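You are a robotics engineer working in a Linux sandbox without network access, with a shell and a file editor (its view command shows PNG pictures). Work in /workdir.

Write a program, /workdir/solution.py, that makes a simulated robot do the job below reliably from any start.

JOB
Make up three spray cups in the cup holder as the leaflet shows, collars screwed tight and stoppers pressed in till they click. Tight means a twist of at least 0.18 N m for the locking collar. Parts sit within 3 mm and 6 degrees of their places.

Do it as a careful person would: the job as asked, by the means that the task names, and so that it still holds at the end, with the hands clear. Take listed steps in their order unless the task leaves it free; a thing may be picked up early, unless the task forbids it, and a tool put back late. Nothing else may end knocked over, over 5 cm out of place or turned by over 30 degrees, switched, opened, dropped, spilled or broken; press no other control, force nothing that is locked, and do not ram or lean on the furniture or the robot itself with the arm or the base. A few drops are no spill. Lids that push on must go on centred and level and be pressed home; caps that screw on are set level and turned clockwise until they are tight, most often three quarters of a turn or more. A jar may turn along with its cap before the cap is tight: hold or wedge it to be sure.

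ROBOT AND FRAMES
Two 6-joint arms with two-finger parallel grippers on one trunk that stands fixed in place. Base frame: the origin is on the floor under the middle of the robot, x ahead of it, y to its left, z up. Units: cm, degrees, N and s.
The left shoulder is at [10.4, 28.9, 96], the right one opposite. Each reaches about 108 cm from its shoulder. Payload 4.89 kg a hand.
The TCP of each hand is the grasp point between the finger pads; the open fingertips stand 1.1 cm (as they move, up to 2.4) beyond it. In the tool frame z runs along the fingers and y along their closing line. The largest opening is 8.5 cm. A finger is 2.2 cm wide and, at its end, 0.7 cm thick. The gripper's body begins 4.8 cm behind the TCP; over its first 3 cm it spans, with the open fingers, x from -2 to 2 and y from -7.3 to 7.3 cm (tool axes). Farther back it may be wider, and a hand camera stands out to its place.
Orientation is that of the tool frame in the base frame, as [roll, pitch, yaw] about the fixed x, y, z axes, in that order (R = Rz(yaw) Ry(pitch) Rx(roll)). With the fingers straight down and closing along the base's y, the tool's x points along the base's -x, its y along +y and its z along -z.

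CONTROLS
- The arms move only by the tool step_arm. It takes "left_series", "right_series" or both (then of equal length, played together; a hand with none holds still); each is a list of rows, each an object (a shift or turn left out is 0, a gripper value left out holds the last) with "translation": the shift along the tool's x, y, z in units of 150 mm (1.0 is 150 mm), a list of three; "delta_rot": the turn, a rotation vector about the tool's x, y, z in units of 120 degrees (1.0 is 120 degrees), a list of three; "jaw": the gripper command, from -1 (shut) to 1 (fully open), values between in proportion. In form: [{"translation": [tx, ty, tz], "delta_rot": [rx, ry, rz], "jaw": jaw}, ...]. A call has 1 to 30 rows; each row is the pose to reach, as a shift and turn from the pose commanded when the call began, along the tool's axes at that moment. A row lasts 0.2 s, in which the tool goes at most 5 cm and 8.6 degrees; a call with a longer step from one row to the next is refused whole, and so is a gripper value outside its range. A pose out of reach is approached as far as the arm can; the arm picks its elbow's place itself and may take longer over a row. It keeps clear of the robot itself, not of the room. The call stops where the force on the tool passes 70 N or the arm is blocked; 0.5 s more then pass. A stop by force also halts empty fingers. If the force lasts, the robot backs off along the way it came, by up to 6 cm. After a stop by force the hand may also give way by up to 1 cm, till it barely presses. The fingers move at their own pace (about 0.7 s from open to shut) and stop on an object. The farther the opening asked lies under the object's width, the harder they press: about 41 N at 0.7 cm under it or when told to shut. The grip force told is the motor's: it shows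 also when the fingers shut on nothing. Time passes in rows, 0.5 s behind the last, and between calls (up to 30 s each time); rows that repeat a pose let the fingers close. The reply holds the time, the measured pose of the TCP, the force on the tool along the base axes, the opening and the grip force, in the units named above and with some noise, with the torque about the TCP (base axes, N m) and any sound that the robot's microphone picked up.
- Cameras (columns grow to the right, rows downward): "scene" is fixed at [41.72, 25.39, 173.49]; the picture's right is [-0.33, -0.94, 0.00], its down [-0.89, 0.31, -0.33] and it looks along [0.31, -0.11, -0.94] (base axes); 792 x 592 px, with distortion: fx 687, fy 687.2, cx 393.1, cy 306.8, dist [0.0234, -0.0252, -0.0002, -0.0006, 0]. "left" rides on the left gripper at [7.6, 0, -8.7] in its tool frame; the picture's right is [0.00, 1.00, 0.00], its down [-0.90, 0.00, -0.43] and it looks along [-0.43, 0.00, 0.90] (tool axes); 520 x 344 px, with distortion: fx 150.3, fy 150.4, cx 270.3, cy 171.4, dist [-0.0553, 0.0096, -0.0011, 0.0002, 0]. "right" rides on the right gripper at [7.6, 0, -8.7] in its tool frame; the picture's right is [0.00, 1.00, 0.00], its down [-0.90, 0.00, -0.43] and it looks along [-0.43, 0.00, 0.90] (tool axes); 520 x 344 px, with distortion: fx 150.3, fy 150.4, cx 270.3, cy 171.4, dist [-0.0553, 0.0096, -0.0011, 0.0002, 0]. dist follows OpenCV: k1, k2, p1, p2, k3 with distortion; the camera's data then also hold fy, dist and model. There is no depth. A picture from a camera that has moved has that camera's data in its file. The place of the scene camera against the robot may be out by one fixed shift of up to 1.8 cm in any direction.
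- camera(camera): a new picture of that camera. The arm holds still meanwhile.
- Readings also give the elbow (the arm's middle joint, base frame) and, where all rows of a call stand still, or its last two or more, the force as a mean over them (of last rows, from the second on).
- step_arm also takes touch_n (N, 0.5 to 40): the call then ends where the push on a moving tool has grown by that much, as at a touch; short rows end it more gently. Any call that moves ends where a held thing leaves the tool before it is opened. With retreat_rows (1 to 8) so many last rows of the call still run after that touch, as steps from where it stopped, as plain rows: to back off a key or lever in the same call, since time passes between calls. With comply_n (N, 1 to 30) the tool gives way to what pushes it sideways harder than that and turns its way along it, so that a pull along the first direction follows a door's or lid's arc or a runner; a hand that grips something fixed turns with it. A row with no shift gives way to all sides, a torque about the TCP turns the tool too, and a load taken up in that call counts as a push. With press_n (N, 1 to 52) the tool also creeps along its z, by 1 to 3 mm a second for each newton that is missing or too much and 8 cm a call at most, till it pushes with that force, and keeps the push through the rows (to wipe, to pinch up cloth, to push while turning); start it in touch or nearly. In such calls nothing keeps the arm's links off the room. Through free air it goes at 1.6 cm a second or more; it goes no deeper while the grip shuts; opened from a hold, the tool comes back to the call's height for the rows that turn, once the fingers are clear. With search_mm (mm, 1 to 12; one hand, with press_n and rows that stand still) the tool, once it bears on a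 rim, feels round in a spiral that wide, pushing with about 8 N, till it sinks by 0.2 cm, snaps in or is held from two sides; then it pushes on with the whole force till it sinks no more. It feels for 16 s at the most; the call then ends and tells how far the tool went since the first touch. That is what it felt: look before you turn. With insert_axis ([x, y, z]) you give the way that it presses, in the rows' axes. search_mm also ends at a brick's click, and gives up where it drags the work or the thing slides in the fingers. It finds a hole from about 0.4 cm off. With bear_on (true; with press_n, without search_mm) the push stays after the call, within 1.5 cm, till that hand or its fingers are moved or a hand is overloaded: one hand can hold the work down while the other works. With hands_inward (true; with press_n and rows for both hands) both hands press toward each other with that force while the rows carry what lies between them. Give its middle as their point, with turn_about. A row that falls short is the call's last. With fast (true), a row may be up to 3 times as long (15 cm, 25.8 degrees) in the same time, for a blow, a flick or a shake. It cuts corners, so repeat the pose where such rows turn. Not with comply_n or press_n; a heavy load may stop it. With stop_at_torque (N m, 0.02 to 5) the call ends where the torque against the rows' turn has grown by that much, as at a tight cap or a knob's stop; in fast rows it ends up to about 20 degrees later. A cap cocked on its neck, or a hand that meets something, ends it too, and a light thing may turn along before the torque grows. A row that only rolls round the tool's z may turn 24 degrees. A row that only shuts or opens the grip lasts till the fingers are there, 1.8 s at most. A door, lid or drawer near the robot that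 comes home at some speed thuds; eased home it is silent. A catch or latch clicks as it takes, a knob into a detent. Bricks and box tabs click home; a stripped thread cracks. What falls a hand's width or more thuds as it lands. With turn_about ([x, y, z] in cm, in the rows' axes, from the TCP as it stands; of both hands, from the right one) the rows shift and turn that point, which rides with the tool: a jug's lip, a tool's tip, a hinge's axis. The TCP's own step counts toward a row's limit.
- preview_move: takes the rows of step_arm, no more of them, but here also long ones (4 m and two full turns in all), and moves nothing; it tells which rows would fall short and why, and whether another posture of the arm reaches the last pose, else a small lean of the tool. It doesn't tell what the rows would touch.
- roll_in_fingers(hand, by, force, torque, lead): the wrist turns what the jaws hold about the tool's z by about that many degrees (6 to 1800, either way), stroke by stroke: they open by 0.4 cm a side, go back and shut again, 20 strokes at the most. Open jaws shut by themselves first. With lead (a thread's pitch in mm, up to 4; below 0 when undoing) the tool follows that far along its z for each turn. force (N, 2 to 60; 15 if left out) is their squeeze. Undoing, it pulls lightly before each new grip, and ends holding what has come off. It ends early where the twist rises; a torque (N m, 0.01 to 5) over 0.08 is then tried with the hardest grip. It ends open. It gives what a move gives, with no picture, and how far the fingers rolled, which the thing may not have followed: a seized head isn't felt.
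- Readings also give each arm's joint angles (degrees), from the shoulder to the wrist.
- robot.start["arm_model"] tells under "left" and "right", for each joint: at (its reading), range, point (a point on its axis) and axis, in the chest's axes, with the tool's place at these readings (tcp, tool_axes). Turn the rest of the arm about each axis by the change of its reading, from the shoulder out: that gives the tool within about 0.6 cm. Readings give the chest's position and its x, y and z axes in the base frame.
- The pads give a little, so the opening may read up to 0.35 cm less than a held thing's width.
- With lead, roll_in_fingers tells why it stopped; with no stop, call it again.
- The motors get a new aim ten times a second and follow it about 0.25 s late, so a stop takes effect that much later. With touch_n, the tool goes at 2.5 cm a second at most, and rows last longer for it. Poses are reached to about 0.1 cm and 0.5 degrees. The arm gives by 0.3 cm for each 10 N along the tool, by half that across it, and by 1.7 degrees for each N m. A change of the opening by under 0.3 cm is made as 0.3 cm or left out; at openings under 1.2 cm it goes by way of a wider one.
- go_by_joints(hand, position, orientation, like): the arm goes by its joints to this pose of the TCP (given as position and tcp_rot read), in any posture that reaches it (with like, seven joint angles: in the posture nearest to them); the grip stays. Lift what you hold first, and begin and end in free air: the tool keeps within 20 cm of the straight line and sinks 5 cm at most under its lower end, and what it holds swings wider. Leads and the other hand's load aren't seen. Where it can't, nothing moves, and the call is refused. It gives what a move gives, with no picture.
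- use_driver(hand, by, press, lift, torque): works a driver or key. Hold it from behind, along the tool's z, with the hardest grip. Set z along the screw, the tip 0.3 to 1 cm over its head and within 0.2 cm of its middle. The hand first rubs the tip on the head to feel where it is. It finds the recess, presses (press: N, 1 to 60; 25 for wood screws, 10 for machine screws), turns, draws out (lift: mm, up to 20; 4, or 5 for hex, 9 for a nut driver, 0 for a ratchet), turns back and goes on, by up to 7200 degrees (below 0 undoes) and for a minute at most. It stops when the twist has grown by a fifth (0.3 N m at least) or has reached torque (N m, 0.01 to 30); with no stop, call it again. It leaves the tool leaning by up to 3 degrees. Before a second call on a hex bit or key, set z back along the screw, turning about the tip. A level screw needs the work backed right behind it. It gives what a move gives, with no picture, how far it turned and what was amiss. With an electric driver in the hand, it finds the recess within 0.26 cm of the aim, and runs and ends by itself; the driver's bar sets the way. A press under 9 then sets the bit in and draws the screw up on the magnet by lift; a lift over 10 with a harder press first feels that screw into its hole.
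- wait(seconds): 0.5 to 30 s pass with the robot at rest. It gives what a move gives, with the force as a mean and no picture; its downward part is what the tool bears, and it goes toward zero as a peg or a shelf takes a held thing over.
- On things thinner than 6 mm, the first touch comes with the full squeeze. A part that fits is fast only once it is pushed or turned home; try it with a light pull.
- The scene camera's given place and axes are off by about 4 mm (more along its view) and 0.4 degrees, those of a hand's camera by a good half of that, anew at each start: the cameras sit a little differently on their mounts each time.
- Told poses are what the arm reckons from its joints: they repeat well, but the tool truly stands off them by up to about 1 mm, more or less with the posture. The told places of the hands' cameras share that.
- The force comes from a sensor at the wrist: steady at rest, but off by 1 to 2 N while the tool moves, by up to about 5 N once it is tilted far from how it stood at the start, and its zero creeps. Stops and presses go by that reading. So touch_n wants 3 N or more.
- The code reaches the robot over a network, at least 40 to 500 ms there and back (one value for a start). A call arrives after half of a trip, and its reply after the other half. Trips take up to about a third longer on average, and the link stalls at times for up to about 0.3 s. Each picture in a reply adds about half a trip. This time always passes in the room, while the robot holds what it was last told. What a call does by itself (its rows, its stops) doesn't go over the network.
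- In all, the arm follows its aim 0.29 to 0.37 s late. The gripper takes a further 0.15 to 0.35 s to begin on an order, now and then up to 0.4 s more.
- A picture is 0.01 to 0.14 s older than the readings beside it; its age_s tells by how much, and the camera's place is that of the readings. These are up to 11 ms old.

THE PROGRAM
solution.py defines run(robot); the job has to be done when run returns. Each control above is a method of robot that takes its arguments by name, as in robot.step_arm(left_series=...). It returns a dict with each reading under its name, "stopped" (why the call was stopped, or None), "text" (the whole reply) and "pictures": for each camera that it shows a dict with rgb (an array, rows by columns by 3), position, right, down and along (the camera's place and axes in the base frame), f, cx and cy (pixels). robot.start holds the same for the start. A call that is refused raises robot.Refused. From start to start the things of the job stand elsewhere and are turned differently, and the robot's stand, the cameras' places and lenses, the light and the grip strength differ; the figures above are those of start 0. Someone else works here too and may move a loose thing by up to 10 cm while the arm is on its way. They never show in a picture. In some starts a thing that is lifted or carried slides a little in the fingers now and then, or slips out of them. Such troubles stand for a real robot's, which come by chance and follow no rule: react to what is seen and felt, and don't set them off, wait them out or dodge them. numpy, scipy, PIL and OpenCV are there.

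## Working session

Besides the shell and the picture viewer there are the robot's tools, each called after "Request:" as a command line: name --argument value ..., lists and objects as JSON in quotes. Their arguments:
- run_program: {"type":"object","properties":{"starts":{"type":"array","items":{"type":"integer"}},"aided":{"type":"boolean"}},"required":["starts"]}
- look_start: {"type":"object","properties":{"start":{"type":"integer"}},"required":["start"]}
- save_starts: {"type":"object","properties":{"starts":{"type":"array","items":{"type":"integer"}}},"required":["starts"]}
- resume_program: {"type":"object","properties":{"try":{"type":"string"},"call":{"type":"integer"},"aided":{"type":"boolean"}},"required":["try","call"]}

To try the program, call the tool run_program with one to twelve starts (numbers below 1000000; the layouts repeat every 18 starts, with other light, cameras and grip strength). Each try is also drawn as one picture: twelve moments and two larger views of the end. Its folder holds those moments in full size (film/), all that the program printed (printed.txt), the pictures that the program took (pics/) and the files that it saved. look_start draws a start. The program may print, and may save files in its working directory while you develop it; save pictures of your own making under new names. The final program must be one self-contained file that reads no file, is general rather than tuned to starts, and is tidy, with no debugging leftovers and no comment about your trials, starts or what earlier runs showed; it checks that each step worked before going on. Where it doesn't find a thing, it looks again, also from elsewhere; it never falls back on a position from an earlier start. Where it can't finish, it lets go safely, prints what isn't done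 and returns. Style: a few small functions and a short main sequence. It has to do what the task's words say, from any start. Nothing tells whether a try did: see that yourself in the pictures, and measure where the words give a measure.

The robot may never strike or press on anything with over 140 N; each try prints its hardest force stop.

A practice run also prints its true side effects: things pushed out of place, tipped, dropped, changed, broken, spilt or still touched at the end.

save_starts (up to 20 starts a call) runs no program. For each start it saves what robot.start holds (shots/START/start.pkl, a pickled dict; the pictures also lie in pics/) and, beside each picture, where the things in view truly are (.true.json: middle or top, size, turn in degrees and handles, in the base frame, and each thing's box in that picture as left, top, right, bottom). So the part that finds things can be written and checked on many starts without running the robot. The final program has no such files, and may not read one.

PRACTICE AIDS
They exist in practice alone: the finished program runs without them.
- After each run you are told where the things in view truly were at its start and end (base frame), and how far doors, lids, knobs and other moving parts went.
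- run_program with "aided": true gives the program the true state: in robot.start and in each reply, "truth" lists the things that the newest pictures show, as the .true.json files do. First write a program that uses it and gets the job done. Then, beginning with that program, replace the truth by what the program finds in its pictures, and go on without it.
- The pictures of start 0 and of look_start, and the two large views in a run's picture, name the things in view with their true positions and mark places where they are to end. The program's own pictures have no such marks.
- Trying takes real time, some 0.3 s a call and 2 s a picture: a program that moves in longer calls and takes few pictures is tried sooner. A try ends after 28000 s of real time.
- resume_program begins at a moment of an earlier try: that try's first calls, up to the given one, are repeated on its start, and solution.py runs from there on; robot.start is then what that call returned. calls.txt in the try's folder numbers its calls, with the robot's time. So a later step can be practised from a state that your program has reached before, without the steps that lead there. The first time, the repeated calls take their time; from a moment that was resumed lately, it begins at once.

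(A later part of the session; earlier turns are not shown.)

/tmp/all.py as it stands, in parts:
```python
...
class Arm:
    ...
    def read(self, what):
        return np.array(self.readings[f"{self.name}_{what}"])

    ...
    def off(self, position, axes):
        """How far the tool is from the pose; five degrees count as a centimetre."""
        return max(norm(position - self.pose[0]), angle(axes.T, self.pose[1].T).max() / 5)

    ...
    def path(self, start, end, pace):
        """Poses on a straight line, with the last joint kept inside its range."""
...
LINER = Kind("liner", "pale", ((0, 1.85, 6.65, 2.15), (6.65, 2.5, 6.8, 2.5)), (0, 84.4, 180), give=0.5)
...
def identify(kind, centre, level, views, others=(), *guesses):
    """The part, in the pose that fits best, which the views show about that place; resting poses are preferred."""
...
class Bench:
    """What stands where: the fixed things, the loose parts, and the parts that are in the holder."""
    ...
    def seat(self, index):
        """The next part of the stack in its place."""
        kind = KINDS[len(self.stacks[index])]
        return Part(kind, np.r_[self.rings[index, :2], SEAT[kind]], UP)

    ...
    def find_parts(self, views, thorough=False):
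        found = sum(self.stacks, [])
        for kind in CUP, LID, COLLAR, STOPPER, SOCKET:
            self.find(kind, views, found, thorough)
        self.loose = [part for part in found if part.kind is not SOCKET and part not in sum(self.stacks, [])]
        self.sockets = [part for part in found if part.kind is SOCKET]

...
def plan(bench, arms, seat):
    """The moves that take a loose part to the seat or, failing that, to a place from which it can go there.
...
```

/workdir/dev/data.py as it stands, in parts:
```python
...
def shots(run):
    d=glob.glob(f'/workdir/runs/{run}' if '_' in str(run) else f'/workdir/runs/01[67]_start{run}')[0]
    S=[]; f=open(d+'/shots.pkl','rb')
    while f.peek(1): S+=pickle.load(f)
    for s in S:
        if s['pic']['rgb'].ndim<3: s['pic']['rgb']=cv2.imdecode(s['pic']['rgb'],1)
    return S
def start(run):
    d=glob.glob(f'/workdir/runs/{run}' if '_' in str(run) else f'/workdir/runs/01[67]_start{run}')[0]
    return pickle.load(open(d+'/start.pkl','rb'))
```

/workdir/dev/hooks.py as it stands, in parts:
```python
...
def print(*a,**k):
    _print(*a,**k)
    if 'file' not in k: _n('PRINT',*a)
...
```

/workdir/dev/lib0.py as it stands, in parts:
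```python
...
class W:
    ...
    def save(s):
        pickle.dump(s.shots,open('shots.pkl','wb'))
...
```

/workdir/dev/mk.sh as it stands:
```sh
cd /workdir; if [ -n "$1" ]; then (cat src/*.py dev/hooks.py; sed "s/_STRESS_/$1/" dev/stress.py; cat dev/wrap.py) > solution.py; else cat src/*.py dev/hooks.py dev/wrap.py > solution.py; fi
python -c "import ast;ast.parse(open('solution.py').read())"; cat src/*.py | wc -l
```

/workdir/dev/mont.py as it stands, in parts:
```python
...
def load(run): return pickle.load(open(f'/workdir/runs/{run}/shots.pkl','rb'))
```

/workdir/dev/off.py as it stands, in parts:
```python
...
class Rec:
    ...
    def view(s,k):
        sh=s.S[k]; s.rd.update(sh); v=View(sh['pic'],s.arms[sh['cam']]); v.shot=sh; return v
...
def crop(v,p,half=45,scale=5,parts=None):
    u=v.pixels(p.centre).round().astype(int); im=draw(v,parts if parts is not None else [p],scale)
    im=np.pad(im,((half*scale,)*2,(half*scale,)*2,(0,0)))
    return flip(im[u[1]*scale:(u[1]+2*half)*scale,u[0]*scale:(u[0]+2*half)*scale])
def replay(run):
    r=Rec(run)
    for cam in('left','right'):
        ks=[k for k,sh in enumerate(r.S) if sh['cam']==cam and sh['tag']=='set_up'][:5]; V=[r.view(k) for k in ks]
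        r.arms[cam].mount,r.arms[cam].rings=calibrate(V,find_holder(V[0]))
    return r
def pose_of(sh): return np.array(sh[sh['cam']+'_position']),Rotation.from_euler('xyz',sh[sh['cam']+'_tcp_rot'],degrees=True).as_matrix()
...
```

View /workdir/runs/042_start2006/film.png

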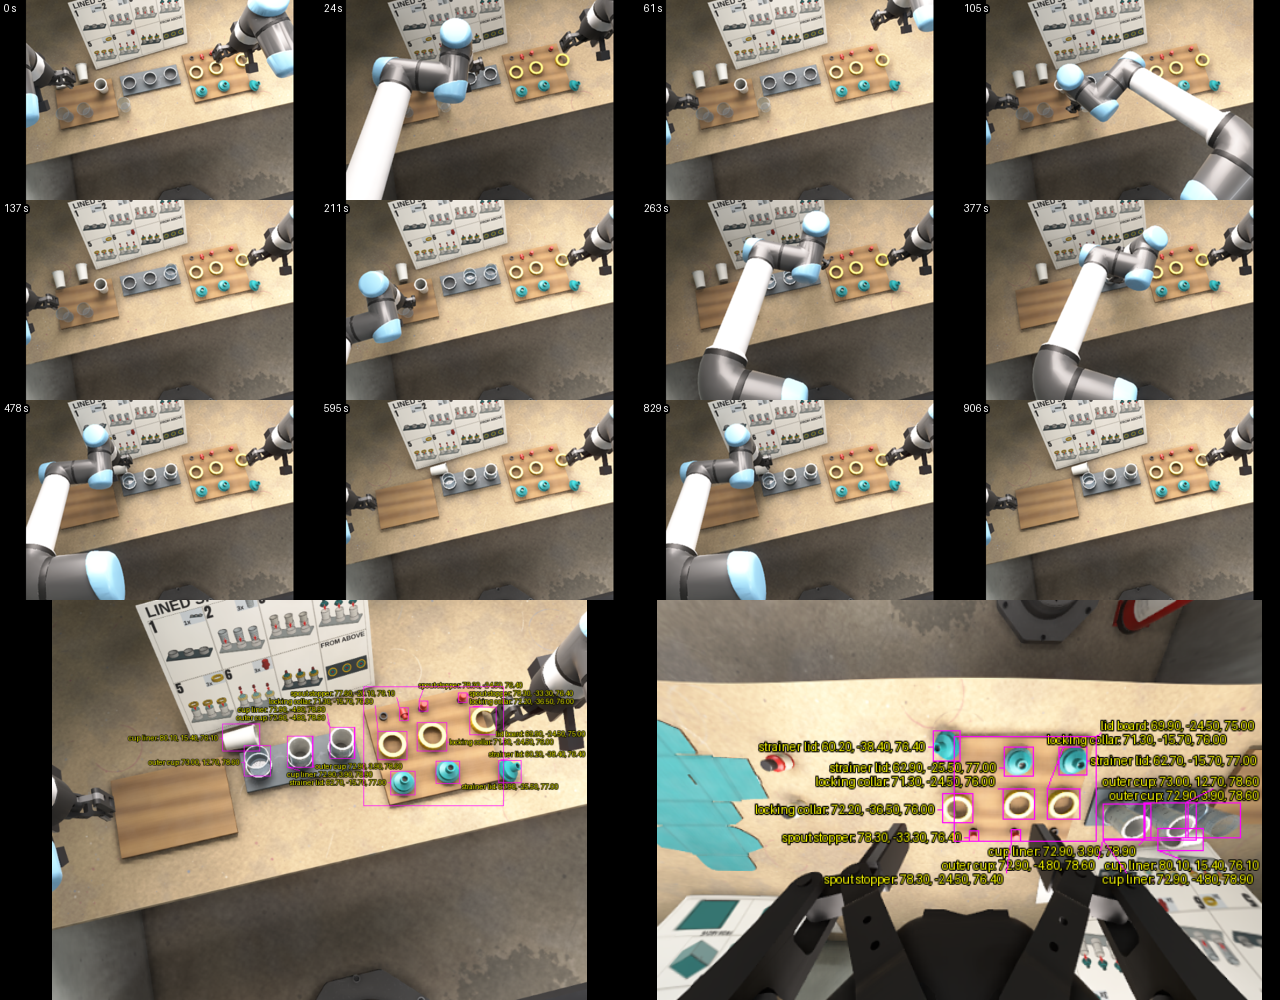

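```bash
cd /workdir; cp -r src src_v8; ls runs/042_start2006 runs/042_start2006/pics | head -150 | tr '\n' ' '; echo; cat dev/mkres.py; cat dev/wrap.py; cat dev/slips.py | head -40
```

```text
runs/042_start2006: calls.txt film film.png pics printed.txt solution.py  runs/042_start2006/pics: 000_left.json 000_left.png 000_right.json 000_right.png 000_scene.json 000_scene.png 004_left.json 004_left.png 010_left.json 010_left.png 012_left.json 012_left.png 015_left.json 015_left.png 017_left.json 017_left.png 022_left.json 022_left.png 024_left.json 024_left.png 027_left.json 027_left.png 029_left.json 029_left.png 033_right.json 033_right.png 038_right.json 038_right.png 040_right.json 040_right.png 043_right.json 043_right.png 045_right.json 045_right.png 050_right.json 050_right.png 052_right.json 052_right.png 055_right.json 055_right.png 057_right.json 057_right.png 064_right.json 064_right.png 068_right.json 068_right.png 091_right.json 091_right.png 098_left.json 098_left.png 101_left.json 101_left.png 120_left.json 120_left.png 124_left.json 124_left.png 127_left.json 127_left.png 143_left.json 143_left.png 146_left.json 146_left.png 149_left.json 149_left.png 167_left.json 167_left.png 171_left.json 171_left.png 175_left.json 175_left.png 191_left.json 191_left.png 195_left.json 195_left.png 199_left.json 199_left.png 203_left.json 203_left.png 220_left.json 220_left.png 224_left.json 224_left.png 229_left.json 229_left.png 241_left.json 241_left.png 244_left.json 244_left.png 246_left.json 246_left.png 248_left.json 248_left.png 250_left.json 250_left.png 254_right.json 254_right.png 256_right.json 256_right.png 258_right.json 258_right.png 260_right.json 260_right.png 266_left.json 266_left.png 270_left.json 270_left.png 279_left.json 279_left.png 282_left.json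 282_left.png 284_left.json 284_left.png 286_left.json 286_left.png 288_left.json 288_left.png 291_right.json 291_right.png 294_right.json 294_right.png 296_right.json 296_right.png 298_right.json 298_right.png 304_left.json 304_left.png 308_left.json 308_left.png 316_left.json 316_left.png 319_left.json 319_left.png 321_left.json 321_left.png 324_left.json 324_left.png 326_left.json 326_left.png 329_right.json 329_right.png 332_right.json 
# builds a solution.py that goes on from saved states: python dev/mkres.py RUN:CALL ...
exec(open('/workdir/dev/off.py').read())
import base64,subprocess
CACHE='/workdir/dev/states.pkl'; K=pickle.load(open(CACHE,'rb')) if os.path.exists(CACHE) else {}
for a in sys.argv[1:]:
    run,c=a.split(':')
    r,b,V,T=state(run,int(c)); so=lambda s:(s.centre,s.half,s.axes,s.round)
    K[run]=dict(arms={n:(m.base,m.mount,m.rings,m.bench_tone) for n,m in r.arms.items()},rings=b.rings,front=b.front,left=b.left,leaflet=so(b.leaflet),boards=[so(s) for s in b.boards],stacks=[len(s) for s in b.stacks])
    print(run,K[run]['stacks'])
pickle.dump(K,open(CACHE,'wb'))
tail=f'''
import base64,types
KEY={os.environ['KEY']!r}
_KS=_pk.loads(base64.b64decode({base64.b64encode(pickle.dumps(K))!r}))
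def _go_on(robot):
    robot.start=dict(robot.start,arm_model={{n:{{'point':[[0,0,0]]}} for n in('left','right')}})
    job=Job(robot)
    _K=_KS[KEY]
    for m in job.arms: m.base,m.mount,m.rings,m.bench_tone=_K['arms'][m.name]
    g=globals(); g['find_ends']=lambda *a:(_K['front'],_K['left']); g['find_leaflet']=lambda *a:Solid(*_K['leaflet']); g['find_boards']=lambda *a:[Solid(*s) for s in _K['boards']]
    b=job.bench=Bench(_K['rings'],[])
    for i,n in enumerate(_K['stacks']):
        for _ in range(n): b.stacks[i].append(b.seat(i))
    job.arms[0].snaps=sum(n==5 for n in _K['stacks'])
    kind=KINDS[min(_K['stacks'])]
    try:
        job.setbacks=1; job.recover(kind)
        for i in (0,1,2):
            if _K['stacks'][i]<=KINDS.index(kind): job.install(kind,i)
    except Trouble as t: print('Stopped:',t)
_run=_go_on
'''
subprocess.run('sh dev/mk.sh',shell=True); open('solution.py','a').write(tail)


# ---- dev wrapper
import pickle as _pk, time as _time, traceback as _tb
class _Proxy:
    def __init__(s,robot):
        s.r=robot; s.start=robot.start; s.Refused=robot.Refused; s.log=open('log.txt','w'); s.shots=open('shots.pkl','wb'); s.k=0; s.last=dict(robot.start); s.n=0; s.truth=robot.start.get('truth'); s.t0=_time.time(); s.tag=''; s.seen={}
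    def note(s,*a): print('#',*a,file=s.log,flush=True)
    def __getattr__(s,name):
        def f(**k):
            r=getattr(s.r,name)(**k); s.n+=1
            s.last.update({a:b for a,b in r.items() if a!='pictures'})
            if r.get('truth'): s.truth=r['truth']; s.seen.update({(t['name'],*np.round(t['centre'])):t for t in r['truth']} if name=='camera' else {})
            l=s.last
            if name=='camera':
                pic=dict(r['pictures'][k['camera']]); pic['rgb']=cv2.imencode('.png',pic['rgb'])[1]
                _pk.dump([dict({a:b for a,b in l.items() if a not in('pictures','text','arm_model')},pic=pic,cam=k['camera'],n=s.n,tag=s.tag)],s.shots); s.shots.flush(); s.k+=1
                print(s.n,'camera',k['camera'],'shot',s.k-1,file=s.log,flush=True)
            else:
                hs=[h for h in('left','right') if h+'_series' in k or k.get('hand')==h] or ['left','right']
                extra=[x[:110] for x in r['text'].split('\n') if not x.startswith(('left_','right_','chest','clock','left j','right j'))]
                for h in hs:
                    print(s.n,f"t{l['clock']} r{_time.time()-s.t0:.0f}",h[0].upper(),len(k.get(h+'_series',[])),{a:(np.round(b,2).tolist() if a=='insert_axis' else b) for a,b in k.items() if 'series' not in a} or '',l[h+'_position'],l[h+'_tcp_rot'],'F',l[h+'_contact_force'],'M',l[h+'_moment'],'o',l[h+'_opening'],l[h+'_finger_force'],*extra,file=s.log,flush=True)
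            return r
        return f
_run=run
def run(robot):
    global PROXY
    PROXY=_Proxy(robot)
    _pk.dump({a:b for a,b in robot.start.items() if a!='pictures'},open('start.pkl','wb'))
    _run(PROXY)
    import resource; PROXY.note('END MB',resource.getrusage(0).ru_maxrss//1024)
import glob,re,sys,numpy as np
n=0
for f in sorted(glob.glob(f'runs/{sys.argv[1]}_start*/log.txt')):
    L=open(f).read().split('\n')
    if any('DROP' in l for l in L) or not any('PLAN' in l for l in L): continue
    n+=1
    for i,l in enumerate(L):
        if l.startswith('#') or 'left the tool' not in l: continue
        plan=[x for x in L[:i] if 'PLAN' in x][-1]; nxt=([x for x in L[i:] if re.search('PLAN|STRAY|UNSEEN|ADOPT',x)] or [''])[0]
        m=re.search(r'PLAN (\w+) .*?\] (\d+) (\w+) lean (\S+) h (\S+)',plan); pos=re.search(r'\[(.*?)\]',l)[1]
        hold=[x for x in L[:i] if re.search(r' o \S+ \S+',x)][-1]; since=len([x for x in L[L.index(plan):i] if 'lowered' in x])
        print(f[5:-8],m[1],'lean',m[4],'at',pos,'rows',l.split()[4],'touch' if 'touch_n' in l else '',re.search(r'row \d+',l)[0],'grip',re.search(r' o (\S+ \S+)',hold)[1],'lowerings',since,'|',re.sub(r'# t\d+ c\d+ ','',nxt)[:48],'FAIL' if any('ot finished' in x or 'Stopped:' in x for x in L) else '')
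print(n,'runs')
```

```bash
cd /workdir; cat dev/data.py; cat runs/042_start2006/pics/270_left.json; sed -n 225,280p runs/042_start2006/calls.txt | tr '\n' ';'; ls runs/042_start2006/pics | grep png | tail -75 | tr '\n' ' '
```

```text
import pickle,glob,cv2,numpy as np
def shots(run):
    d=glob.glob(f'/workdir/runs/{run}' if '_' in str(run) else f'/workdir/runs/01[67]_start{run}')[0]
    S=[]; f=open(d+'/shots.pkl','rb')
    while f.peek(1): S+=pickle.load(f)
    for s in S:
        if s['pic']['rgb'].ndim<3: s['pic']['rgb']=cv2.imdecode(s['pic']['rgb'],1)
    return S
def start(run):
    d=glob.glob(f'/workdir/runs/{run}' if '_' in str(run) else f'/workdir/runs/01[67]_start{run}')[0]
    return pickle.load(open(d+'/start.pkl','rb'))
{"position": [72.56, 17.91, 91.62], "right": [0.0092, 0.995, -0.0999], "down": [0.9013, 0.035, 0.4318], "along": [0.4332, -0.094, -0.8964], "f": 150.3, "cx": 270.3, "cy": 171.4, "fy": 150.4, "dist": [-0.0553, 0.0096, -0.0011, 0.0002, 0], "model": "radial", "age_s": 0.042}225 443.8 s step_arm;226 453.6 s step_arm;227 465.2 s step_arm;228 466.7 s step_arm;229 466.8 s camera;230 468.4 s step_arm;231 471.8 s step_arm;232 473.5 s step_arm;233 473.7 s camera;234 475.5 s step_arm;235 478.2 s step_arm;236 480.1 s step_arm;237 482.1 s step_arm;238 484.4 s step_arm;239 485.9 s step_arm;240 487.1 s step_arm;241 487.2 s camera;242 488.6 s step_arm;243 491.2 s step_arm;244 491.4 s camera;245 494.0 s step_arm;246 494.1 s camera;247 495.7 s step_arm;248 495.9 s camera;249 498.5 s step_arm;250 498.7 s camera;251 501.5 s step_arm;252 503.3 s step_arm;253 503.5 s camera;254 505.3 s step_arm;255 505.5 s camera;256 506.9 s step_arm;257 507.1 s camera;258 508.8 s step_arm;259 509.0 s camera;260 511.9 s step_arm;261 522.7 s step_arm;262 534.4 s step_arm;263 535.8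 s step_arm;264 535.9 s camera;265 537.5 s step_arm;266 541.0 s step_arm;267 542.8 s step_arm;268 542.9 s camera;269 544.8 s step_arm;270 547.7 s step_arm;271 549.6 s step_arm;272 551.8 s step_arm;273 554.1 s step_arm;274 555.7 s step_arm;275 556.9 s step_arm;276 557.0 s camera;277 558.6 s step_arm;278 560.5 s step_arm;279 560.7 s camera;280 562.5 s step_arm;246_left.png 248_left.png 250_left.png 254_right.png 256_right.png 258_right.png 260_right.png 266_left.png 270_left.png 279_left.png 282_left.png 284_left.png 286_left.png 288_left.png 291_right.png 294_right.png 296_right.png 298_right.png 304_left.png 308_left.png 316_left.png 319_left.png 321_left.png 324_left.png 326_left.png 329_right.png 332_right.png 334_right.png 336_right.png 342_left.png 346_left.png 355_left.png 358_left.png 360_left.png 362_left.png 364_left.png 367_right.png 369_right.png 371_right.png 373_right.png 379_left.png 383_left.png 391_left.png 395_left.png 397_left.png 399_left.png 401_left.png 404_right.png 406_right.png 408_right.png 410_right.png 417_left.png 421_left.png 429_left.png 432_left.png 434_left.png 436_left.png 438_left.png 441_right.png 443_right.png 446_right.png 448_right.png 453_left.png 457_left.png 466_left.png 469_left.png 471_left.png 473_left.png 475_left.png 478_right.png 480_right.png 482_right.png 484_right.png 490_left.png 494_left.png 
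```

Request:
save_starts --starts '[2006,2010]'

```text
shots/2006: start.pkl, pics/000_scene.true.json, pics/000_right.true.json, pics/000_left.true.json
shots/2010: start.pkl, pics/000_scene.true.json, pics/000_right.true.json, pics/000_left.true.json
```

```bash
cd /workdir; cat > dev/conv.py <<'E'
# makes shots.pkl for an unaided tidy run out of its pictures
import sys,json,glob,pickle,re,shutil,os,cv2,numpy as np
from scipy.spatial.transform import Rotation
for run in sys.argv[1:]:
    d=f'/workdir/runs/{run}'; n=run.split('start')[1]
    st=pickle.load(open(f'/workdir/shots/{n}/start.pkl','rb')); P=st.pop('pictures'); pickle.dump(st,open(d+'/start.pkl','wb'))
    mount={}
    for c in('left','right'):
        R=Rotation.from_euler('xyz',st[c+'_tcp_rot'],degrees=True).as_matrix(); p=P[c]
        mount[c]=((np.array(p['position'])-st[c+'_position'])@R, np.array([p[k] for k in('right','down','along')])@R)
    cams=[int(l.split()[0]) for l in open(d+'/calls.txt') if l.strip().endswith('camera')]
    fs=sorted([f for f in glob.glob(d+'/pics/*.png') if '/000_' not in f],key=lambda f:int(os.path.basename(f).split('_')[0]))
    print(len(cams),len(fs)); S=[]
    for k,(f,call) in enumerate(zip(fs,cams)):
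        c=f.split('_')[-1][:-4]; pic=json.load(open(f[:-4]+'.json')); pic['rgb']=cv2.imencode('.png',cv2.imread(f)[...,::-1])[1]
        A=np.array([pic[k] for k in('right','down','along')]); R=Rotation.from_matrix(A.T@mount[c][1]); pos=pic['position']-R.as_matrix()@mount[c][0]
        survey=abs(pos[2]-96)<.2 and R.as_matrix()[2,2]<-.999
        S.append({'cam':c,'pic':pic,'n':call,'tag':'set_up' if k<18 else 'survey' if survey else 'other',c+'_position':pos.tolist(),c+'_tcp_rot':R.as_euler('xyz',degrees=True).tolist(),c+'_opening':8.5 if k<18 or survey else 7.0,'truth':[]})
    pickle.dump(S,open(d+'/shots.pkl','wb')); open(d+'/log.txt','w').write('')
E
python dev/conv.py 042_start2006 042_start2010
cat > /tmp/q6.py <<'E'
exec(open('/workdir/dev/off.py').read())
from PIL import Image
run='042_start2006'
r=replay(run); A=[r.view(k) for k in range(18) if k not in (1,2,3,4,10,11,12,13)]
b=Bench(np.mean([a.rings for a in r.arms.values()],0),A)
for i,n in enumerate((2,2,1)):
    for _ in range(n): b.stacks[i].append(b.seat(i))
print(b.rings,b.leaflet.centre,b.leaflet.axes[:,0])
V=[r.view(k) for k,sh in enumerate(r.S) if sh['tag']=='survey' and 238<sh['n']<260]
b.find_parts(V)
p=[p for p in b.loose if p.kind is LINER]; print([(q.centre,q.axis,q.tilt,q.match) for q in p]); p=p[0]
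arms=list(r.arms.values())
for m in sorted(plan(b,arms,b.seat(2)),key=lambda m:m.cost)[:8]: print(m.arm.name,m.grip,round(m.cost,1),m.start[0],m.start[1][:,2],m.goal.centre)
ims=[]
for k,sh in enumerate(r.S):
    if sh['tag']=='other' and 260<sh['n']<345:
        v=r.view(k); q=identify(LINER,p.centre,74,[v,*p.views][:4],[o for o in b.parts if o is not p],p); print(sh['n'],pose_of(sh)[0],pose_of(sh)[1][:,2],pose_of(sh)[1][:,1],q.centre,q.axis,round(q.match,2)); ims.append(crop(v,q,50,3))
Image.fromarray(np.hstack(ims)).save('/tmp/q1.png')
E
python /tmp/q6.py
```

```text
116 116
304 304
[[72.95 -4.83 77.25]
 [72.96  3.97 77.25]
 [72.96 12.77 77.25]] [96.8   5.72 79.28] [ 0.89  0.07 -0.45]
[(array([80.08, 16.06, 76.1 ]), array([-0.03, -0.99,  0.1 ]), np.float64(84.44395541609762), np.float64(0.3900294366110164))]
left Grip(lean=90, past=np.float64(-0.30000000000000004), height=3.4, width=7.2, twist=270, cost=4) 12.7 [80.09 16.24 77.96] [-0.  -0.1 -1. ] [62.46 11.97 76.17]
left Grip(lean=90, past=np.float64(-0.30000000000000004), height=3.4, width=7.2, twist=270, cost=4) 13.0 [80.09 16.24 77.96] [-0.  -0.1 -1. ] [62.46 11.97 76.17]
left Grip(lean=90, past=np.float64(-0.30000000000000004), height=3.4, width=7.2, twist=270, cost=4) 13.0 [80.09 16.24 77.96] [-0.  -0.1 -1. ] [62.46 11.97 76.17]
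left Grip(lean=90, past=np.float64(-0.30000000000000004), height=3.4, width=7.2, twist=270, cost=4) 13.1 [80.09 16.24 77.96] [-0.  -0.1 -1. ] [62.46 11.97 76.17]
left Grip(lean=90, past=np.float64(-0.30000000000000004), height=3.4, width=7.2, twist=270, cost=4) 13.5 [80.09 16.24 77.96] [-0.  -0.1 -1. ] [62.46 11.97 76.17]
left Grip(lean=90, past=np.float64(-0.30000000000000004), height=3.4, width=7.2, twist=270, cost=4) 38.9 [80.09 16.24 77.96] [-0.  -0.1 -1. ] [62.46 11.97 76.17]
left Grip(lean=90, past=np.float64(-0.30000000000000004), height=3.4, width=7.2, twist=270, cost=4) 39.3 [80.09 16.24 77.96] [-0.  -0.1 -1. ] [62.46 11.97 76.17]
left Grip(lean=90, past=np.float64(-0.30000000000000004), height=3.4, width=7.2, twist=270, cost=4) 39.3 [80.09 16.24 77.96] [-0.  -0.1 -1. ] [62.46 11.97 76.17]
264 [78.69 23.56 83.71] [ 0.   -0.01 -1.  ] [-0.99 -0.17 -0.  ] [79.98 16.05 76.08] [-0.04 -0.99  0.1 ] 0.62
268 [80.1  16.69 83.  ] [-0.  -0.1 -1. ] [ 0.03  0.99 -0.1 ] [79.96 16.02 76.08] [-0.05 -0.99  0.1 ] 0.52
276 [80.37 11.42 87.73] [-0. -0. -1.] [ 0.18  0.98 -0.  ] [79.96 15.96 76.  ] [-0.04 -0.99  0.1 ] 0.55
300 [78.64 23.4  83.68] [ 0. -0. -1.] [-0.99 -0.17 -0.  ] [79.94 15.94 76.06] [-0.04 -0.99  0.09] 0.58
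304 [80.04 16.62 82.94] [-0.01 -0.09 -1.  ] [ 0.04  0.99 -0.09] [79.96 15.93 76.05] [-0.03 -1.    0.09] 0.46
312 [80.32 11.42 87.7 ] [ 0. -0. -1.] [ 0.17  0.99 -0.  ] [79.97 15.89 75.96] [-0.04 -0.99  0.1 ] 0.45
335 [78.46 23.23 83.67] [ 0.   -0.01 -1.  ] [-0.98 -0.17  0.  ] [79.91 15.8  76.05] [-0.04 -1.    0.09] 0.48
339 [80.02 16.51 82.96] [-0.   -0.1  -0.99] [ 0.04  0.99 -0.1 ] [79.97 15.82 76.  ] [-0.01 -1.    0.09] 0.38
```

View /tmp/q1.png

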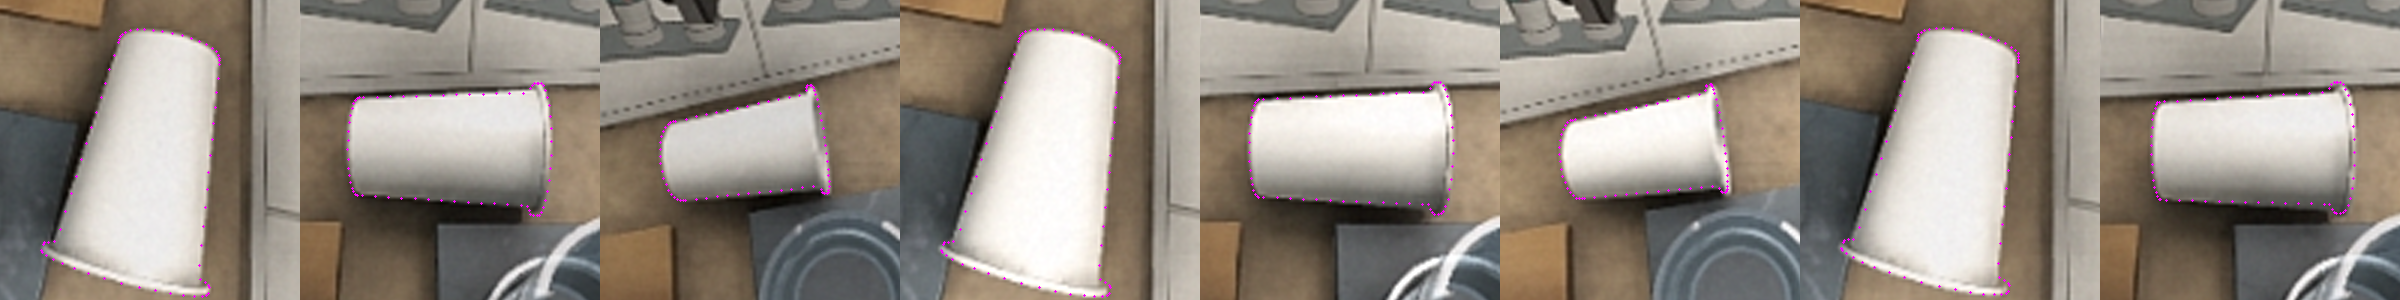

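```bash
cd /workdir; python - <<'E'
s=open('dev/mkres.py').read()
s=s.replace("run,c=a.split(':')\n","run,c,*st=a.split(':')\n").replace("    print(run,K[run]['stacks'])","    if st: K[run]['stacks']=[int(x) for x in st[0]]\n    print(run,K[run]['stacks'])")
open('dev/mkres.py','w').write(s)
E
KEY=042_start2006 python dev/mkres.py 042_start2006:260:221; tail -3 solution.py; grep -n camera runs/042_start2010/calls.txt | sed -n 19,60p | tr '\n' ';'
```

```text
1282
042_start2006 [2, 2, 1]
            if _K['stacks'][i]<=KINDS.index(kind): job.install(kind,i)
    except Trouble as t: print('Stopped:',t)
_run=_go_on
52:52 98.5 s camera;55:55 104.4 s camera;72:72 137.8 s camera;75:75 145.7 s camera;78:78 151.0 s camera;81:81 156.1 s camera;83:83 157.7 s camera;86:86 162.0 s camera;88:88 163.9 s camera;90:90 165.3 s camera;92:92 167.1 s camera;96:96 173.4 s camera;98:98 175.2 s camera;100:100 176.7 s camera;102:102 178.5 s camera;107:107 206.7 s camera;110:110 212.0 s camera;126:126 246.4 s camera;129:129 263.0 s camera;133:133 268.9 s camera;144:144 292.4 s camera;147:147 296.8 s camera;149:149 298.6 s camera;151:151 300.0 s camera;153:153 301.9 s camera;156:156 306.6 s camera;158:158 309.3 s camera;160:160 311.6 s camera;162:162 313.5 s camera;165:165 327.0 s camera;167:167 328.6 s camera;169:169 330.1 s camera;171:171 332.3 s camera;173:173 333.9 s camera;176:176 337.5 s camera;178:178 339.1 s camera;180:180 341.4 s camera;182:182 343.2 s camera;184:184 345.4 s camera;214:214 491.5 s camera;217:217 495.8 s camera;219:219 498.6 s camera;
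```

View /workdir/runs/042_start2010/film.png

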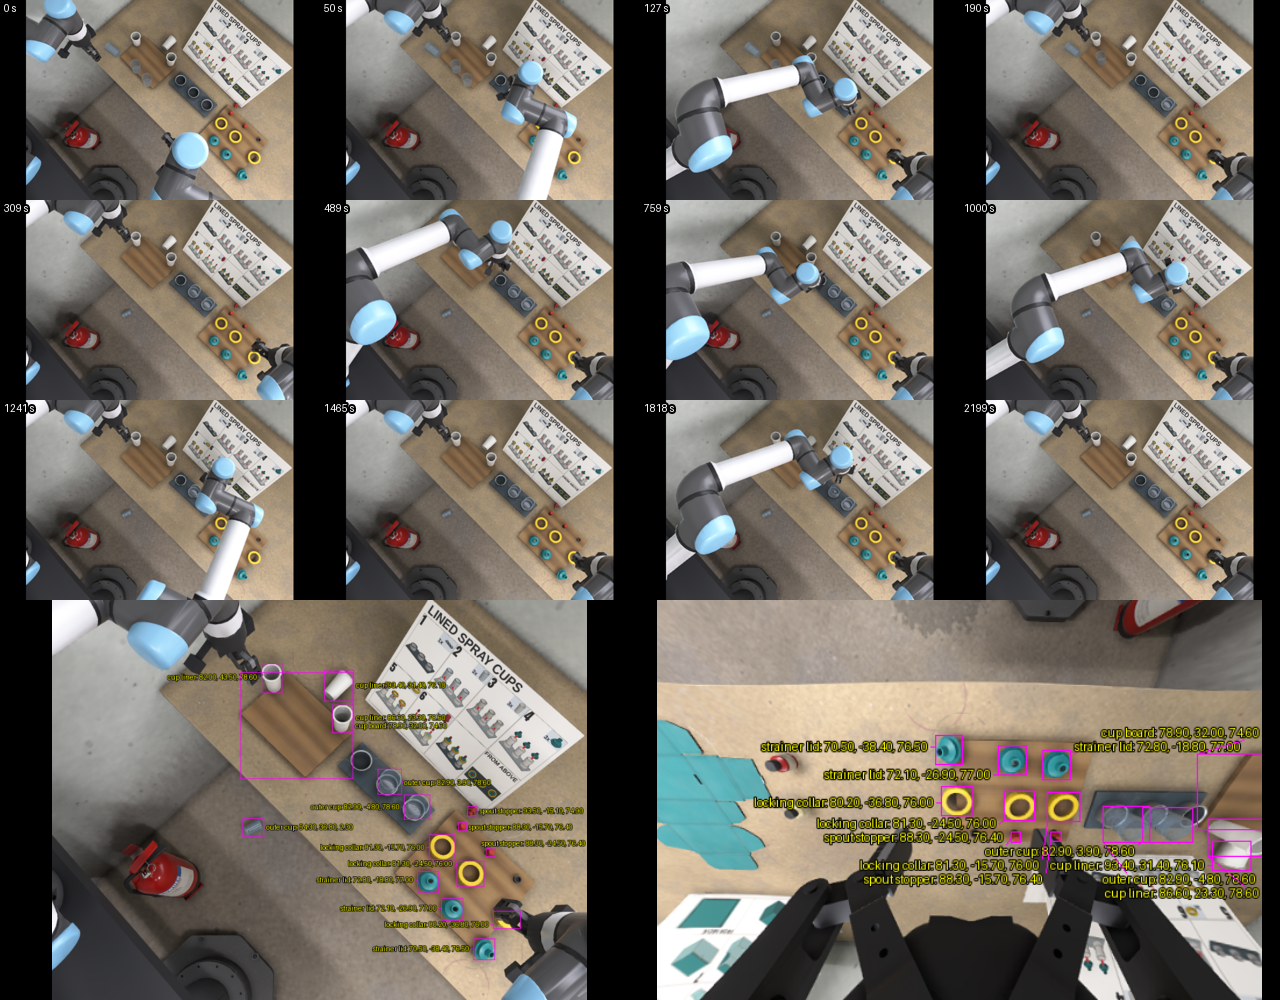

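Request:
resume_program --try "042_start2006" --call 260 --aided true

```text
start 2006: the program ran to its end; ended at 1135 s after 288 calls; force stops 0; side effects: cp liner2 is still touched; picture: runs/044_start2006/film.png
truly, at the start (base frame, cm): outer cup middle [64.7, 40.1, 78.8], turned -90.0 degrees; cup liner middle [81.1, 41.3, 76.1], turned -97.0 degrees; strainer lid middle [62.7, -15.7, 77.0], turned -90.0 degrees; outer cup middle [64.7, 32.0, 78.8], turned -90.0 degrees; cup liner middle [82.2, 31.4, 76.1], turned 116.0 degrees; strainer lid middle [62.9, -25.5, 77.0], turned 96.0 degrees; outer cup middle [63.7, 16.6, 77.6], turned 162.0 degrees; cup liner middle [73.1, 23.9, 78.6], turned -90.0 degrees; strainer lid middle [60.2, -38.4, 76.4], turned -77.0 degrees; locking collar middle [71.3, -15.7, 76.0], turned -90.0 degrees; spout stopper middle [77.6, -20.1, 76.1], turned -51.0 degrees; locking collar middle [71.3, -24.5, 76.0], turned -90.0 degrees; spout stopper middle [78.3, -24.5, 76.4], turned -90.0 degrees; locking collar middle [72.2, -36.5, 76.0], turned -176.0 degrees; spout stopper middle [78.3, -33.3, 76.4], turned -90.0 degrees; lid board middle [69.9, -24.5, 75.0], turned -90.0 degrees
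truly, at the end (base frame, cm): outer cup middle [72.9, 3.9, 78.6], turned 143.0 degrees; cup liner middle [72.9, 3.9, 78.9], turned -66.0 degrees; strainer lid middle [62.7, -15.7, 77.0], turned -90.0 degrees; outer cup middle [73.0, 12.7, 78.6], turned -101.0 degrees; cup liner middle [80.0, 9.8, 76.1], turned -177.0 degrees; strainer lid middle [62.9, -25.5, 77.0], turned 96.0 degrees; outer cup middle [72.9, -4.8, 78.6], turned 143.0 degrees; cup liner middle [72.9, -4.8, 78.9], turned -119.0 degrees; strainer lid middle [60.2, -38.4, 76.4], turned -77.0 degrees; locking collar middle [71.3, -15.7, 76.0], turned -90.0 degrees; spout stopper middle [77.6, -20.1, 76.1], turned -51.0 degrees; locking collar middle [71.3, -24.5, 76.0], turned -90.0 degrees; spout stopper middle [78.3, -24.5, 76.4], turned -90.0 degrees; locking collar middle [72.2, -36.5, 76.0], turned -176.0 degrees; spout stopper middle [78.3, -33.3, 76.4], turned -90.0 degrees; cup holder middle [72.9, 4.0, 75.7], turned -90.0 degrees
liner 3: the liner is not in the fingers as it should be
liner 3: the liner is not in the fingers as it should be
liner 3: the part slipped out
liner 3: the liner is not in the fingers as it should be
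liner 3: the liner is not in the fingers as it should be
liner 3: the liner is not in the fingers as it should be
liner 3: the liner is not in the fingers as it should be
liner 3: the liner is not in the fingers as it should be
Stopped: liner 3 could not be put in place
```

```bash
cd /workdir; python dev/slips.py '0[2-4][0-9]' | cut -c1-200; sed -n 133,144p runs/042_start2010/calls.txt | tr '\n' ';'
```

```text
020_start52 cup lean 0 at 73.07, 24.1, 91.52 rows 9  row 5 grip 4.89 23.6 lowerings 0 | PLAN cup [68.04 24.39 78.86] 0 left lean 0 h 6 t FAIL
020_start60 cup lean 0 at 73.57, 31.0, 91.41 rows 2  row 2 grip 4.97 18.3 lowerings 0 | PLAN cup [73.64 31.06 78.91] 0 left lean 0 h 6 t FAIL
020_start60 cup lean 0 at 75.49, 19.52, 91.53 rows 9  row 4 grip 4.97 17.2 lowerings 0 | PLAN cup [68.68 26.79 77.51] 87 left lean 30 h 6 FAIL
020_start60 cup lean 30 at 78.19, 4.75, 86.67 rows 2  row 2 grip 4.88 17.9 lowerings 0 | PLAN cup [70.67 48.49 76.26] 87 left lean 105 h  FAIL
020_start61 cup lean 0 at 72.37, 0.7, 91.58 rows 11  row 11 grip 4.92 25.2 lowerings 0 | PLAN cup [69.59 35.72 78.83] 0 left lean 0 h 6 t 
020_start65 liner lean 30 at 73.72, 8.54, 89.16 rows 30 touch row 16 grip 4.4 8.2 lowerings 0 |  FAIL
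020_start66 lid lean 0 at 70.56, -40.1, 81.37 rows 3  row 3 grip 1.73 34.1 lowerings 0 | PLAN lid [ 70.36 -39.23  76.35] 22 right lean 0  
022_start115 liner lean 0 at 75.3, 26.37, 83.26 rows 4  row 4 grip 5.89 0.0 lowerings 0 | PLAN liner [74.15 18.35 78.59] 0 left lean 0 h 6 
022_start115 liner lean 0 at 74.14, 18.45, 83.33 rows 4  row 4 grip 5.92 0.0 lowerings 0 | PLAN liner [74.15 18.38 78.6 ] 1 left lean 0 h 6 
022_start115 liner lean 0 at 74.11, 18.45, 83.33 rows 4  row 4 grip 5.89 0.1 lowerings 0 | PLAN liner [75.3  26.41 78.65] 0 left lean 0 h 6 
022_start121 cup lean 105 at 56.62, 7.06, 87.04 rows 17  row 17 grip 4.72 22.7 lowerings 0 | UNSEEN locking collar [ -1.38 -40.19  76.  ] 0 
027_start119 liner lean 30 at 73.6, 8.44, 89.71 rows 30 touch row 11 grip 4.4 9.2 lowerings 0 | ADOPTED [2, 2, 1] [2, 2, 2] 
027_start234 lid lean 15 at 68.72, -28.67, 88.46 rows 2  row 2 grip 1.6 22.6 lowerings 0 | PLAN lid [ 66.04 -26.91  75.87] 0 right lean 15  
028_start119 liner lean 0 at 65.37, 12.03, 91.53 rows 6  row 6 grip 4.44 10.4 lowerings 0 | PLAN liner [57.53 -1.63 76.05] 84 right lean 30  
029_start310 stopper lean 45 at 71.24, -10.52, 89.27 rows 3  row 3 grip 1.37 31.6 lowerings 11 | STRAY spout stopper [ 5.66  2.09 74.9 ] err [-0. FAIL
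029_start314 liner lean 84 at 66.2, 18.37, 87.09 rows 15  row 15 grip 3.75 10.8 lowerings 0 | PLAN liner [74.45 19.45 76.88] 75 left lean 30 h FAIL
029_start314 liner lean 84 at 61.87, 11.96, 79.48 rows 2 touch row 2 grip 3.73 11.7 lowerings 0 | UNSEEN cup liner [-0.37  4.57 80.8 ] 13 FAIL
029_start324 stopper lean 99 at 71.85, 0.9, 79.35 rows 2 touch row 2 grip 2.57 36.5 lowerings 0 | PLAN stopper [64.74  8.3  74.98] 99 right lean 9 
031_start1002 cup lean 0 at 82.81, 3.97, 91.47 rows 2  row 2 grip 4.96 32.0 lowerings 0 | ADOPTED [1, 0, 0] [1, 1, 0] 
041_start1012 liner lean 0 at 65.36, 13.31, 91.46 rows 3  row 3 grip 4.48 8.8 lowerings 0 | PLAN liner [62.76  5.8  76.26] 84 left lean 30 h 
041_start1012 lid lean 0 at 62.92, 36.92, 98.0 rows 4  row 1 grip 1.66 0.0 lowerings 0 | PLAN lid [ 59.38 -43.59  75.74] 121 right lean 8 
041_start1015 liner lean 0 at 74.14, 18.41, 91.3 rows 2  row 2 grip 4.56 10.3 lowerings 0 | PLAN liner [73.36 15.79 77.23] 85 left lean 84 h 
75 runs
133 268.9 s camera;134 270.7 s step_arm;135 273.4 s step_arm;136 275.8 s step_arm;137 277.2 s step_arm;138 278.3 s step_arm;139 280.6 s step_arm;140 282.3 s step_arm;141 284.6 s step_arm;142 286.1 s step_arm;143 292.4 s step_arm;144 292.4 s camera;
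```

```bash
cd /workdir; grep -n -E '^#' runs/044_start2006/log.txt | cut -c1-200 | head -40; n=$(grep -n 'PRINT' runs/044_start2006/log.txt | head -3 | cut -d: -f1); for i in $n; do sed -n "$((i-5)),$((i+2))p" runs/044_start2006/log.txt | cut -c1-230; echo; done; tail -12 runs/044_start2006/log.txt | cut -c1-230
```

```text
24:# t553 c23 FOUND cup:0 liner:1 lid:3 collar:3 stopper:3 sock 1 minmatch 0.38
25:# t553 c23 PLAN liner [80.09 16.08 76.07] 84 left lean 90 h 3.4 tw 270 cost 12.7 | tilt 6 roll -6 -> [62.46 11.97 76.17] tilt 11 roll 32 STAGE
34:# t584 c31 approach True 0.38 err [-0.02 -0.06 -0.03] tilt 84/84
38:# t590 c34 PRINT liner 3: the liner is not in the fingers as it should be
63:# t620 c58 FOUND cup:0 liner:1 lid:3 collar:3 stopper:3 sock 1 minmatch 0.4
64:# t620 c58 PLAN liner [79.98 15.97 76.1 ] 84 left lean 90 h 3.4 tw 270 cost 12.8 | tilt 6 roll -4 -> [62.46 11.97 76.17] tilt 11 roll 32 STAGE
73:# t650 c66 approach True 0.40 err [-0.08 -0.15 -0.05] tilt 84/84
77:# t657 c69 PRINT liner 3: the liner is not in the fingers as it should be
102:# t688 c93 FOUND cup:0 liner:1 lid:3 collar:3 stopper:3 sock 1 minmatch 0.37
103:# t688 c93 PLAN liner [80.02 15.93 76.08] 84 left lean 90 h 3.4 tw 270 cost 13.0 | tilt 6 roll -5 -> [62.46 11.97 76.17] tilt 6 roll 162 STAGE
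112:# t721 c101 approach True 0.37 err [-0.1  -0.1  -0.02] tilt 84/84
117:# t729 c105 picked -0.22 3.5
119:# t730 c106 PRINT liner 3: the part slipped out
143:# t756 c129 FOUND cup:0 liner:1 lid:3 collar:3 stopper:3 sock 1 minmatch 0.39
144:# t756 c129 STRAY cup liner [ 6.94  6.23 76.1 ] err [ 0.14 -0.03  0.04] tilt 85/84 0.39
145:# t756 c129 PLAN liner [80.04 10.17 76.14] 85 left lean 90 h 3.4 tw 270 cost 12.8 | tilt 5 roll -14 -> [62.46 11.97 76.17] tilt 11 roll 32 STAGE
154:# t788 c137 approach True 0.39 err [-0.01 -0.04  0.03] tilt 84/84
158:# t794 c140 PRINT liner 3: the liner is not in the fingers as it should be
183:# t828 c164 FOUND cup:0 liner:1 lid:3 collar:3 stopper:3 sock 1 minmatch 0.4
184:# t828 c164 PLAN liner [80.05 10.13 76.13] 85 right lean 90 h 3.4 tw 270 cost 14.2 | tilt 11 roll 26 -> [62.46 11.97 76.17] tilt 6 roll 36 STAGE
193:# t865 c172 approach True 0.40 err [ 0.08 -0.07  0.04] tilt 84/84
197:# t873 c175 PRINT liner 3: the liner is not in the fingers as it should be
225:# t923 c202 FOUND cup:0 liner:1 lid:3 collar:3 stopper:3 sock 1 minmatch 0.44
226:# t923 c202 PLAN liner [80.07 10.03 76.13] 85 left lean 90 h 3.4 tw 270 cost 12.8 | tilt 5 roll -14 -> [62.46 11.97 76.17] tilt 11 roll 32 STAGE
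235:# t955 c210 approach True 0.44 err [-0.07 -0.09  0.03] tilt 84/84
239:# t961 c213 PRINT liner 3: the liner is not in the fingers as it should be
264:# t990 c237 FOUND cup:0 liner:1 lid:3 collar:3 stopper:3 sock 1 minmatch 0.42
265:# t990 c237 PLAN liner [80.07  9.95 76.14] 85 right lean 90 h 3.4 tw 90 cost 14.4 | tilt 11 roll -154 -> [62.46 11.97 76.17] tilt 11 roll -98 STAGE
275:# t1032 c246 approach True 0.42 err [ 0.11 -0.01  0.02] tilt 84/84
279:# t1039 c249 PRINT liner 3: the liner is not in the fingers as it should be
308:# t1096 c277 FOUND cup:0 liner:1 lid:3 collar:3 stopper:3 sock 1 minmatch 0.4
309:# t1096 c277 PLAN liner [80.06  9.86 76.13] 84 left lean 90 h 3.4 tw 270 cost 13.1 | tilt 6 roll -15 -> [62.46 11.97 76.17] tilt 6 roll 118 STAGE
318:# t1128 c285 approach True 0.40 err [-0.08 -0.06  0.02] tilt 84/84
322:# t1135 c288 PRINT liner 3: the liner is not in the fingers as it should be
323:# t1135 c288 PRINT Stopped: liner 3 could not be put in place
324:# END MB 221
31 camera left shot 10
# t584 c31 approach True 0.38 err [-0.02 -0.06 -0.03] tilt 84/84
32 t585.5 r104 L 1  [79.95, 16.61, 81.89] [-174.3, 0.3, 177.9] F [-1.2, -0.2, 1.0] M [0.03, -0.15, 0.03] o 8.12 0.0
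33 t588.2 r106 L 10 {'touch_n': 6} [79.98, 16.17, 77.93] [-173.8, 0.2, 177.4] F [-1.0, 0.2, 0.0] M [-0.04, -0.14, 0.05] o 8.12 0.0
34 t590.3 r108 L 4  [79.99, 16.2, 78.0] [-173.8, 0.2, 177.4] F [-1.0, -0.3, 2.0] M [0.0, -0.17, 0.03] o 6.52 3.3
# t590 c34 PRINT liner 3: the liner is not in the fingers as it should be
35 t592.3 r110 L 4  [80.03, 16.24, 77.89] [-173.9, -0.3, 177.4] F [-1.0, -0.3, 0.2] M [0.05, -0.14, 0.02] o 7.69 0.0
36 t594.6 r112 L 1 {'touch_n': 15} [80.11, 16.69, 81.92] [-173.9, -0.2, 177.4] F [-1.1, 0.1, 0.4] M [-0.03, -0.13, 0.03] o 7.69 0.0

66 camera left shot 21
# t650 c66 approach True 0.40 err [-0.08 -0.15 -0.05] tilt 84/84
67 t652.3 r201 L 1  [79.91, 16.56, 81.91] [-174.1, 0.2, 176.8] F [-0.8, -0.4, 0.1] M [0.05, -0.12, 0.02] o 8.08 0.1
68 t655.3 r204 L 11 {'touch_n': 6} [79.94, 16.18, 77.89] [-174.2, -0.2, 176.8] F [-0.6, -0.3, 0.6] M [0.03, -0.08, 0.03] o 8.08 0.1
69 t657.2 r207 L 4  [79.96, 16.2, 77.95] [-173.7, -0.3, 176.8] F [-0.4, -0.7, 3.0] M [0.11, -0.1, 0.02] o 6.52 3.9
# t657 c69 PRINT liner 3: the liner is not in the fingers as it should be
70 t659.2 r209 L 4  [79.94, 16.19, 77.88] [-173.7, -0.3, 176.8] F [-0.4, -0.7, 1.7] M [0.11, -0.06, 0.02] o 7.8 0.1
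71 t661.5 r212 L 1 {'touch_n': 15} [80.03, 16.66, 81.87] [-173.7, -0.3, 176.9] F [-0.8, -0.1, 0.0] M [0.0, -0.12, 0.01] o 7.8 0.1

103 t725.7 r313 L 10 {'touch_n': 6} [79.85, 16.02, 77.89] [-174.0, 0.1, 176.9] F [-0.9, 0.0, 0.4] M [0.0, -0.12, 0.04] o 8.08 0.0
104 t727.7 r317 L 4  [79.87, 16.0, 77.96] [-174.0, 0.1, 176.8] F [-0.9, -0.3, 1.5] M [0.0, -0.14, 0.03] o 6.52 4.3
105 t729.0 r319 L 3  [79.84, 16.01, 79.87] [-174.0, 0.1, 176.9] F [-0.3, -0.9, -0.5] M [0.1, -0.04, 0.0] o 6.48 3.5
# t729 c105 picked -0.22 3.5
106 t730.1 r322 L 2  [79.91, 16.12, 88.54] [-174.1, 0.1, 176.9] F [-0.6, 0.5, 0.1] M [-0.07, -0.13, 0.02] o 6.48 3.2
# t730 c106 PRINT liner 3: the part slipped out
107 t732.1 r325 L 4  [79.91, 16.11, 88.58] [-174.0, 0.1, 176.9] F [-0.7, 0.4, 0.4] M [-0.06, -0.12, 0.02] o 7.69 0.1 heard: thud
108 t733.2 r327 L 1  [79.9, 16.11, 88.58] [-174.0, 0.1, 176.9] F [-0.8, 0.4, 0.2] M [-0.05, -0.14, 0.02] o 7.08 0.0

281 camera left shot 86
282 t1123.4 r872 L 1  [80.07, 17.47, 85.45] [-179.8, -0.2, -90.1] F [-0.5, -0.7, 0.1] M [0.09, -0.07, -0.03] o 8.53 0.1
283 t1126.5 r875 L 12  [80.0, 10.44, 85.51] [-174.5, 0.0, -177.3] F [-0.9, -0.5, -0.1] M [0.07, -0.12, 0.0] o 8.53 0.1
284 t1128.3 r876 L 1 {'touch_n': 15} [80.06, 10.55, 82.97] [-174.5, 0.0, -177.8] F [-1.1, -0.7, 0.3] M [0.08, -0.15, 0.04] o 8.53 0.1
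285 camera left shot 87
# t1128 c285 approach True 0.40 err [-0.08 -0.06  0.02] tilt 84/84
286 t1130.2 r879 L 1  [79.91, 10.52, 81.93] [-174.0, -0.1, -176.6] F [-0.6, -0.8, 0.3] M [0.1, -0.06, 0.0] o 8.12 0.1
287 t1133.0 r883 L 10 {'touch_n': 6} [79.89, 9.98, 78.02] [-174.0, -0.1, -176.7] F [-0.7, -0.5, 0.7] M [0.06, -0.1, 0.03] o 8.12 0.1
288 t1134.9 r888 L 4  [79.89, 9.96, 78.07] [-174.0, -0.1, -176.1] F [-0.3, -0.7, 2.5] M [0.06, -0.09, 0.03] o 6.52 3.4
# t1135 c288 PRINT liner 3: the liner is not in the fingers as it should be
# t1135 c288 PRINT Stopped: liner 3 could not be put in place
# END MB 221
```

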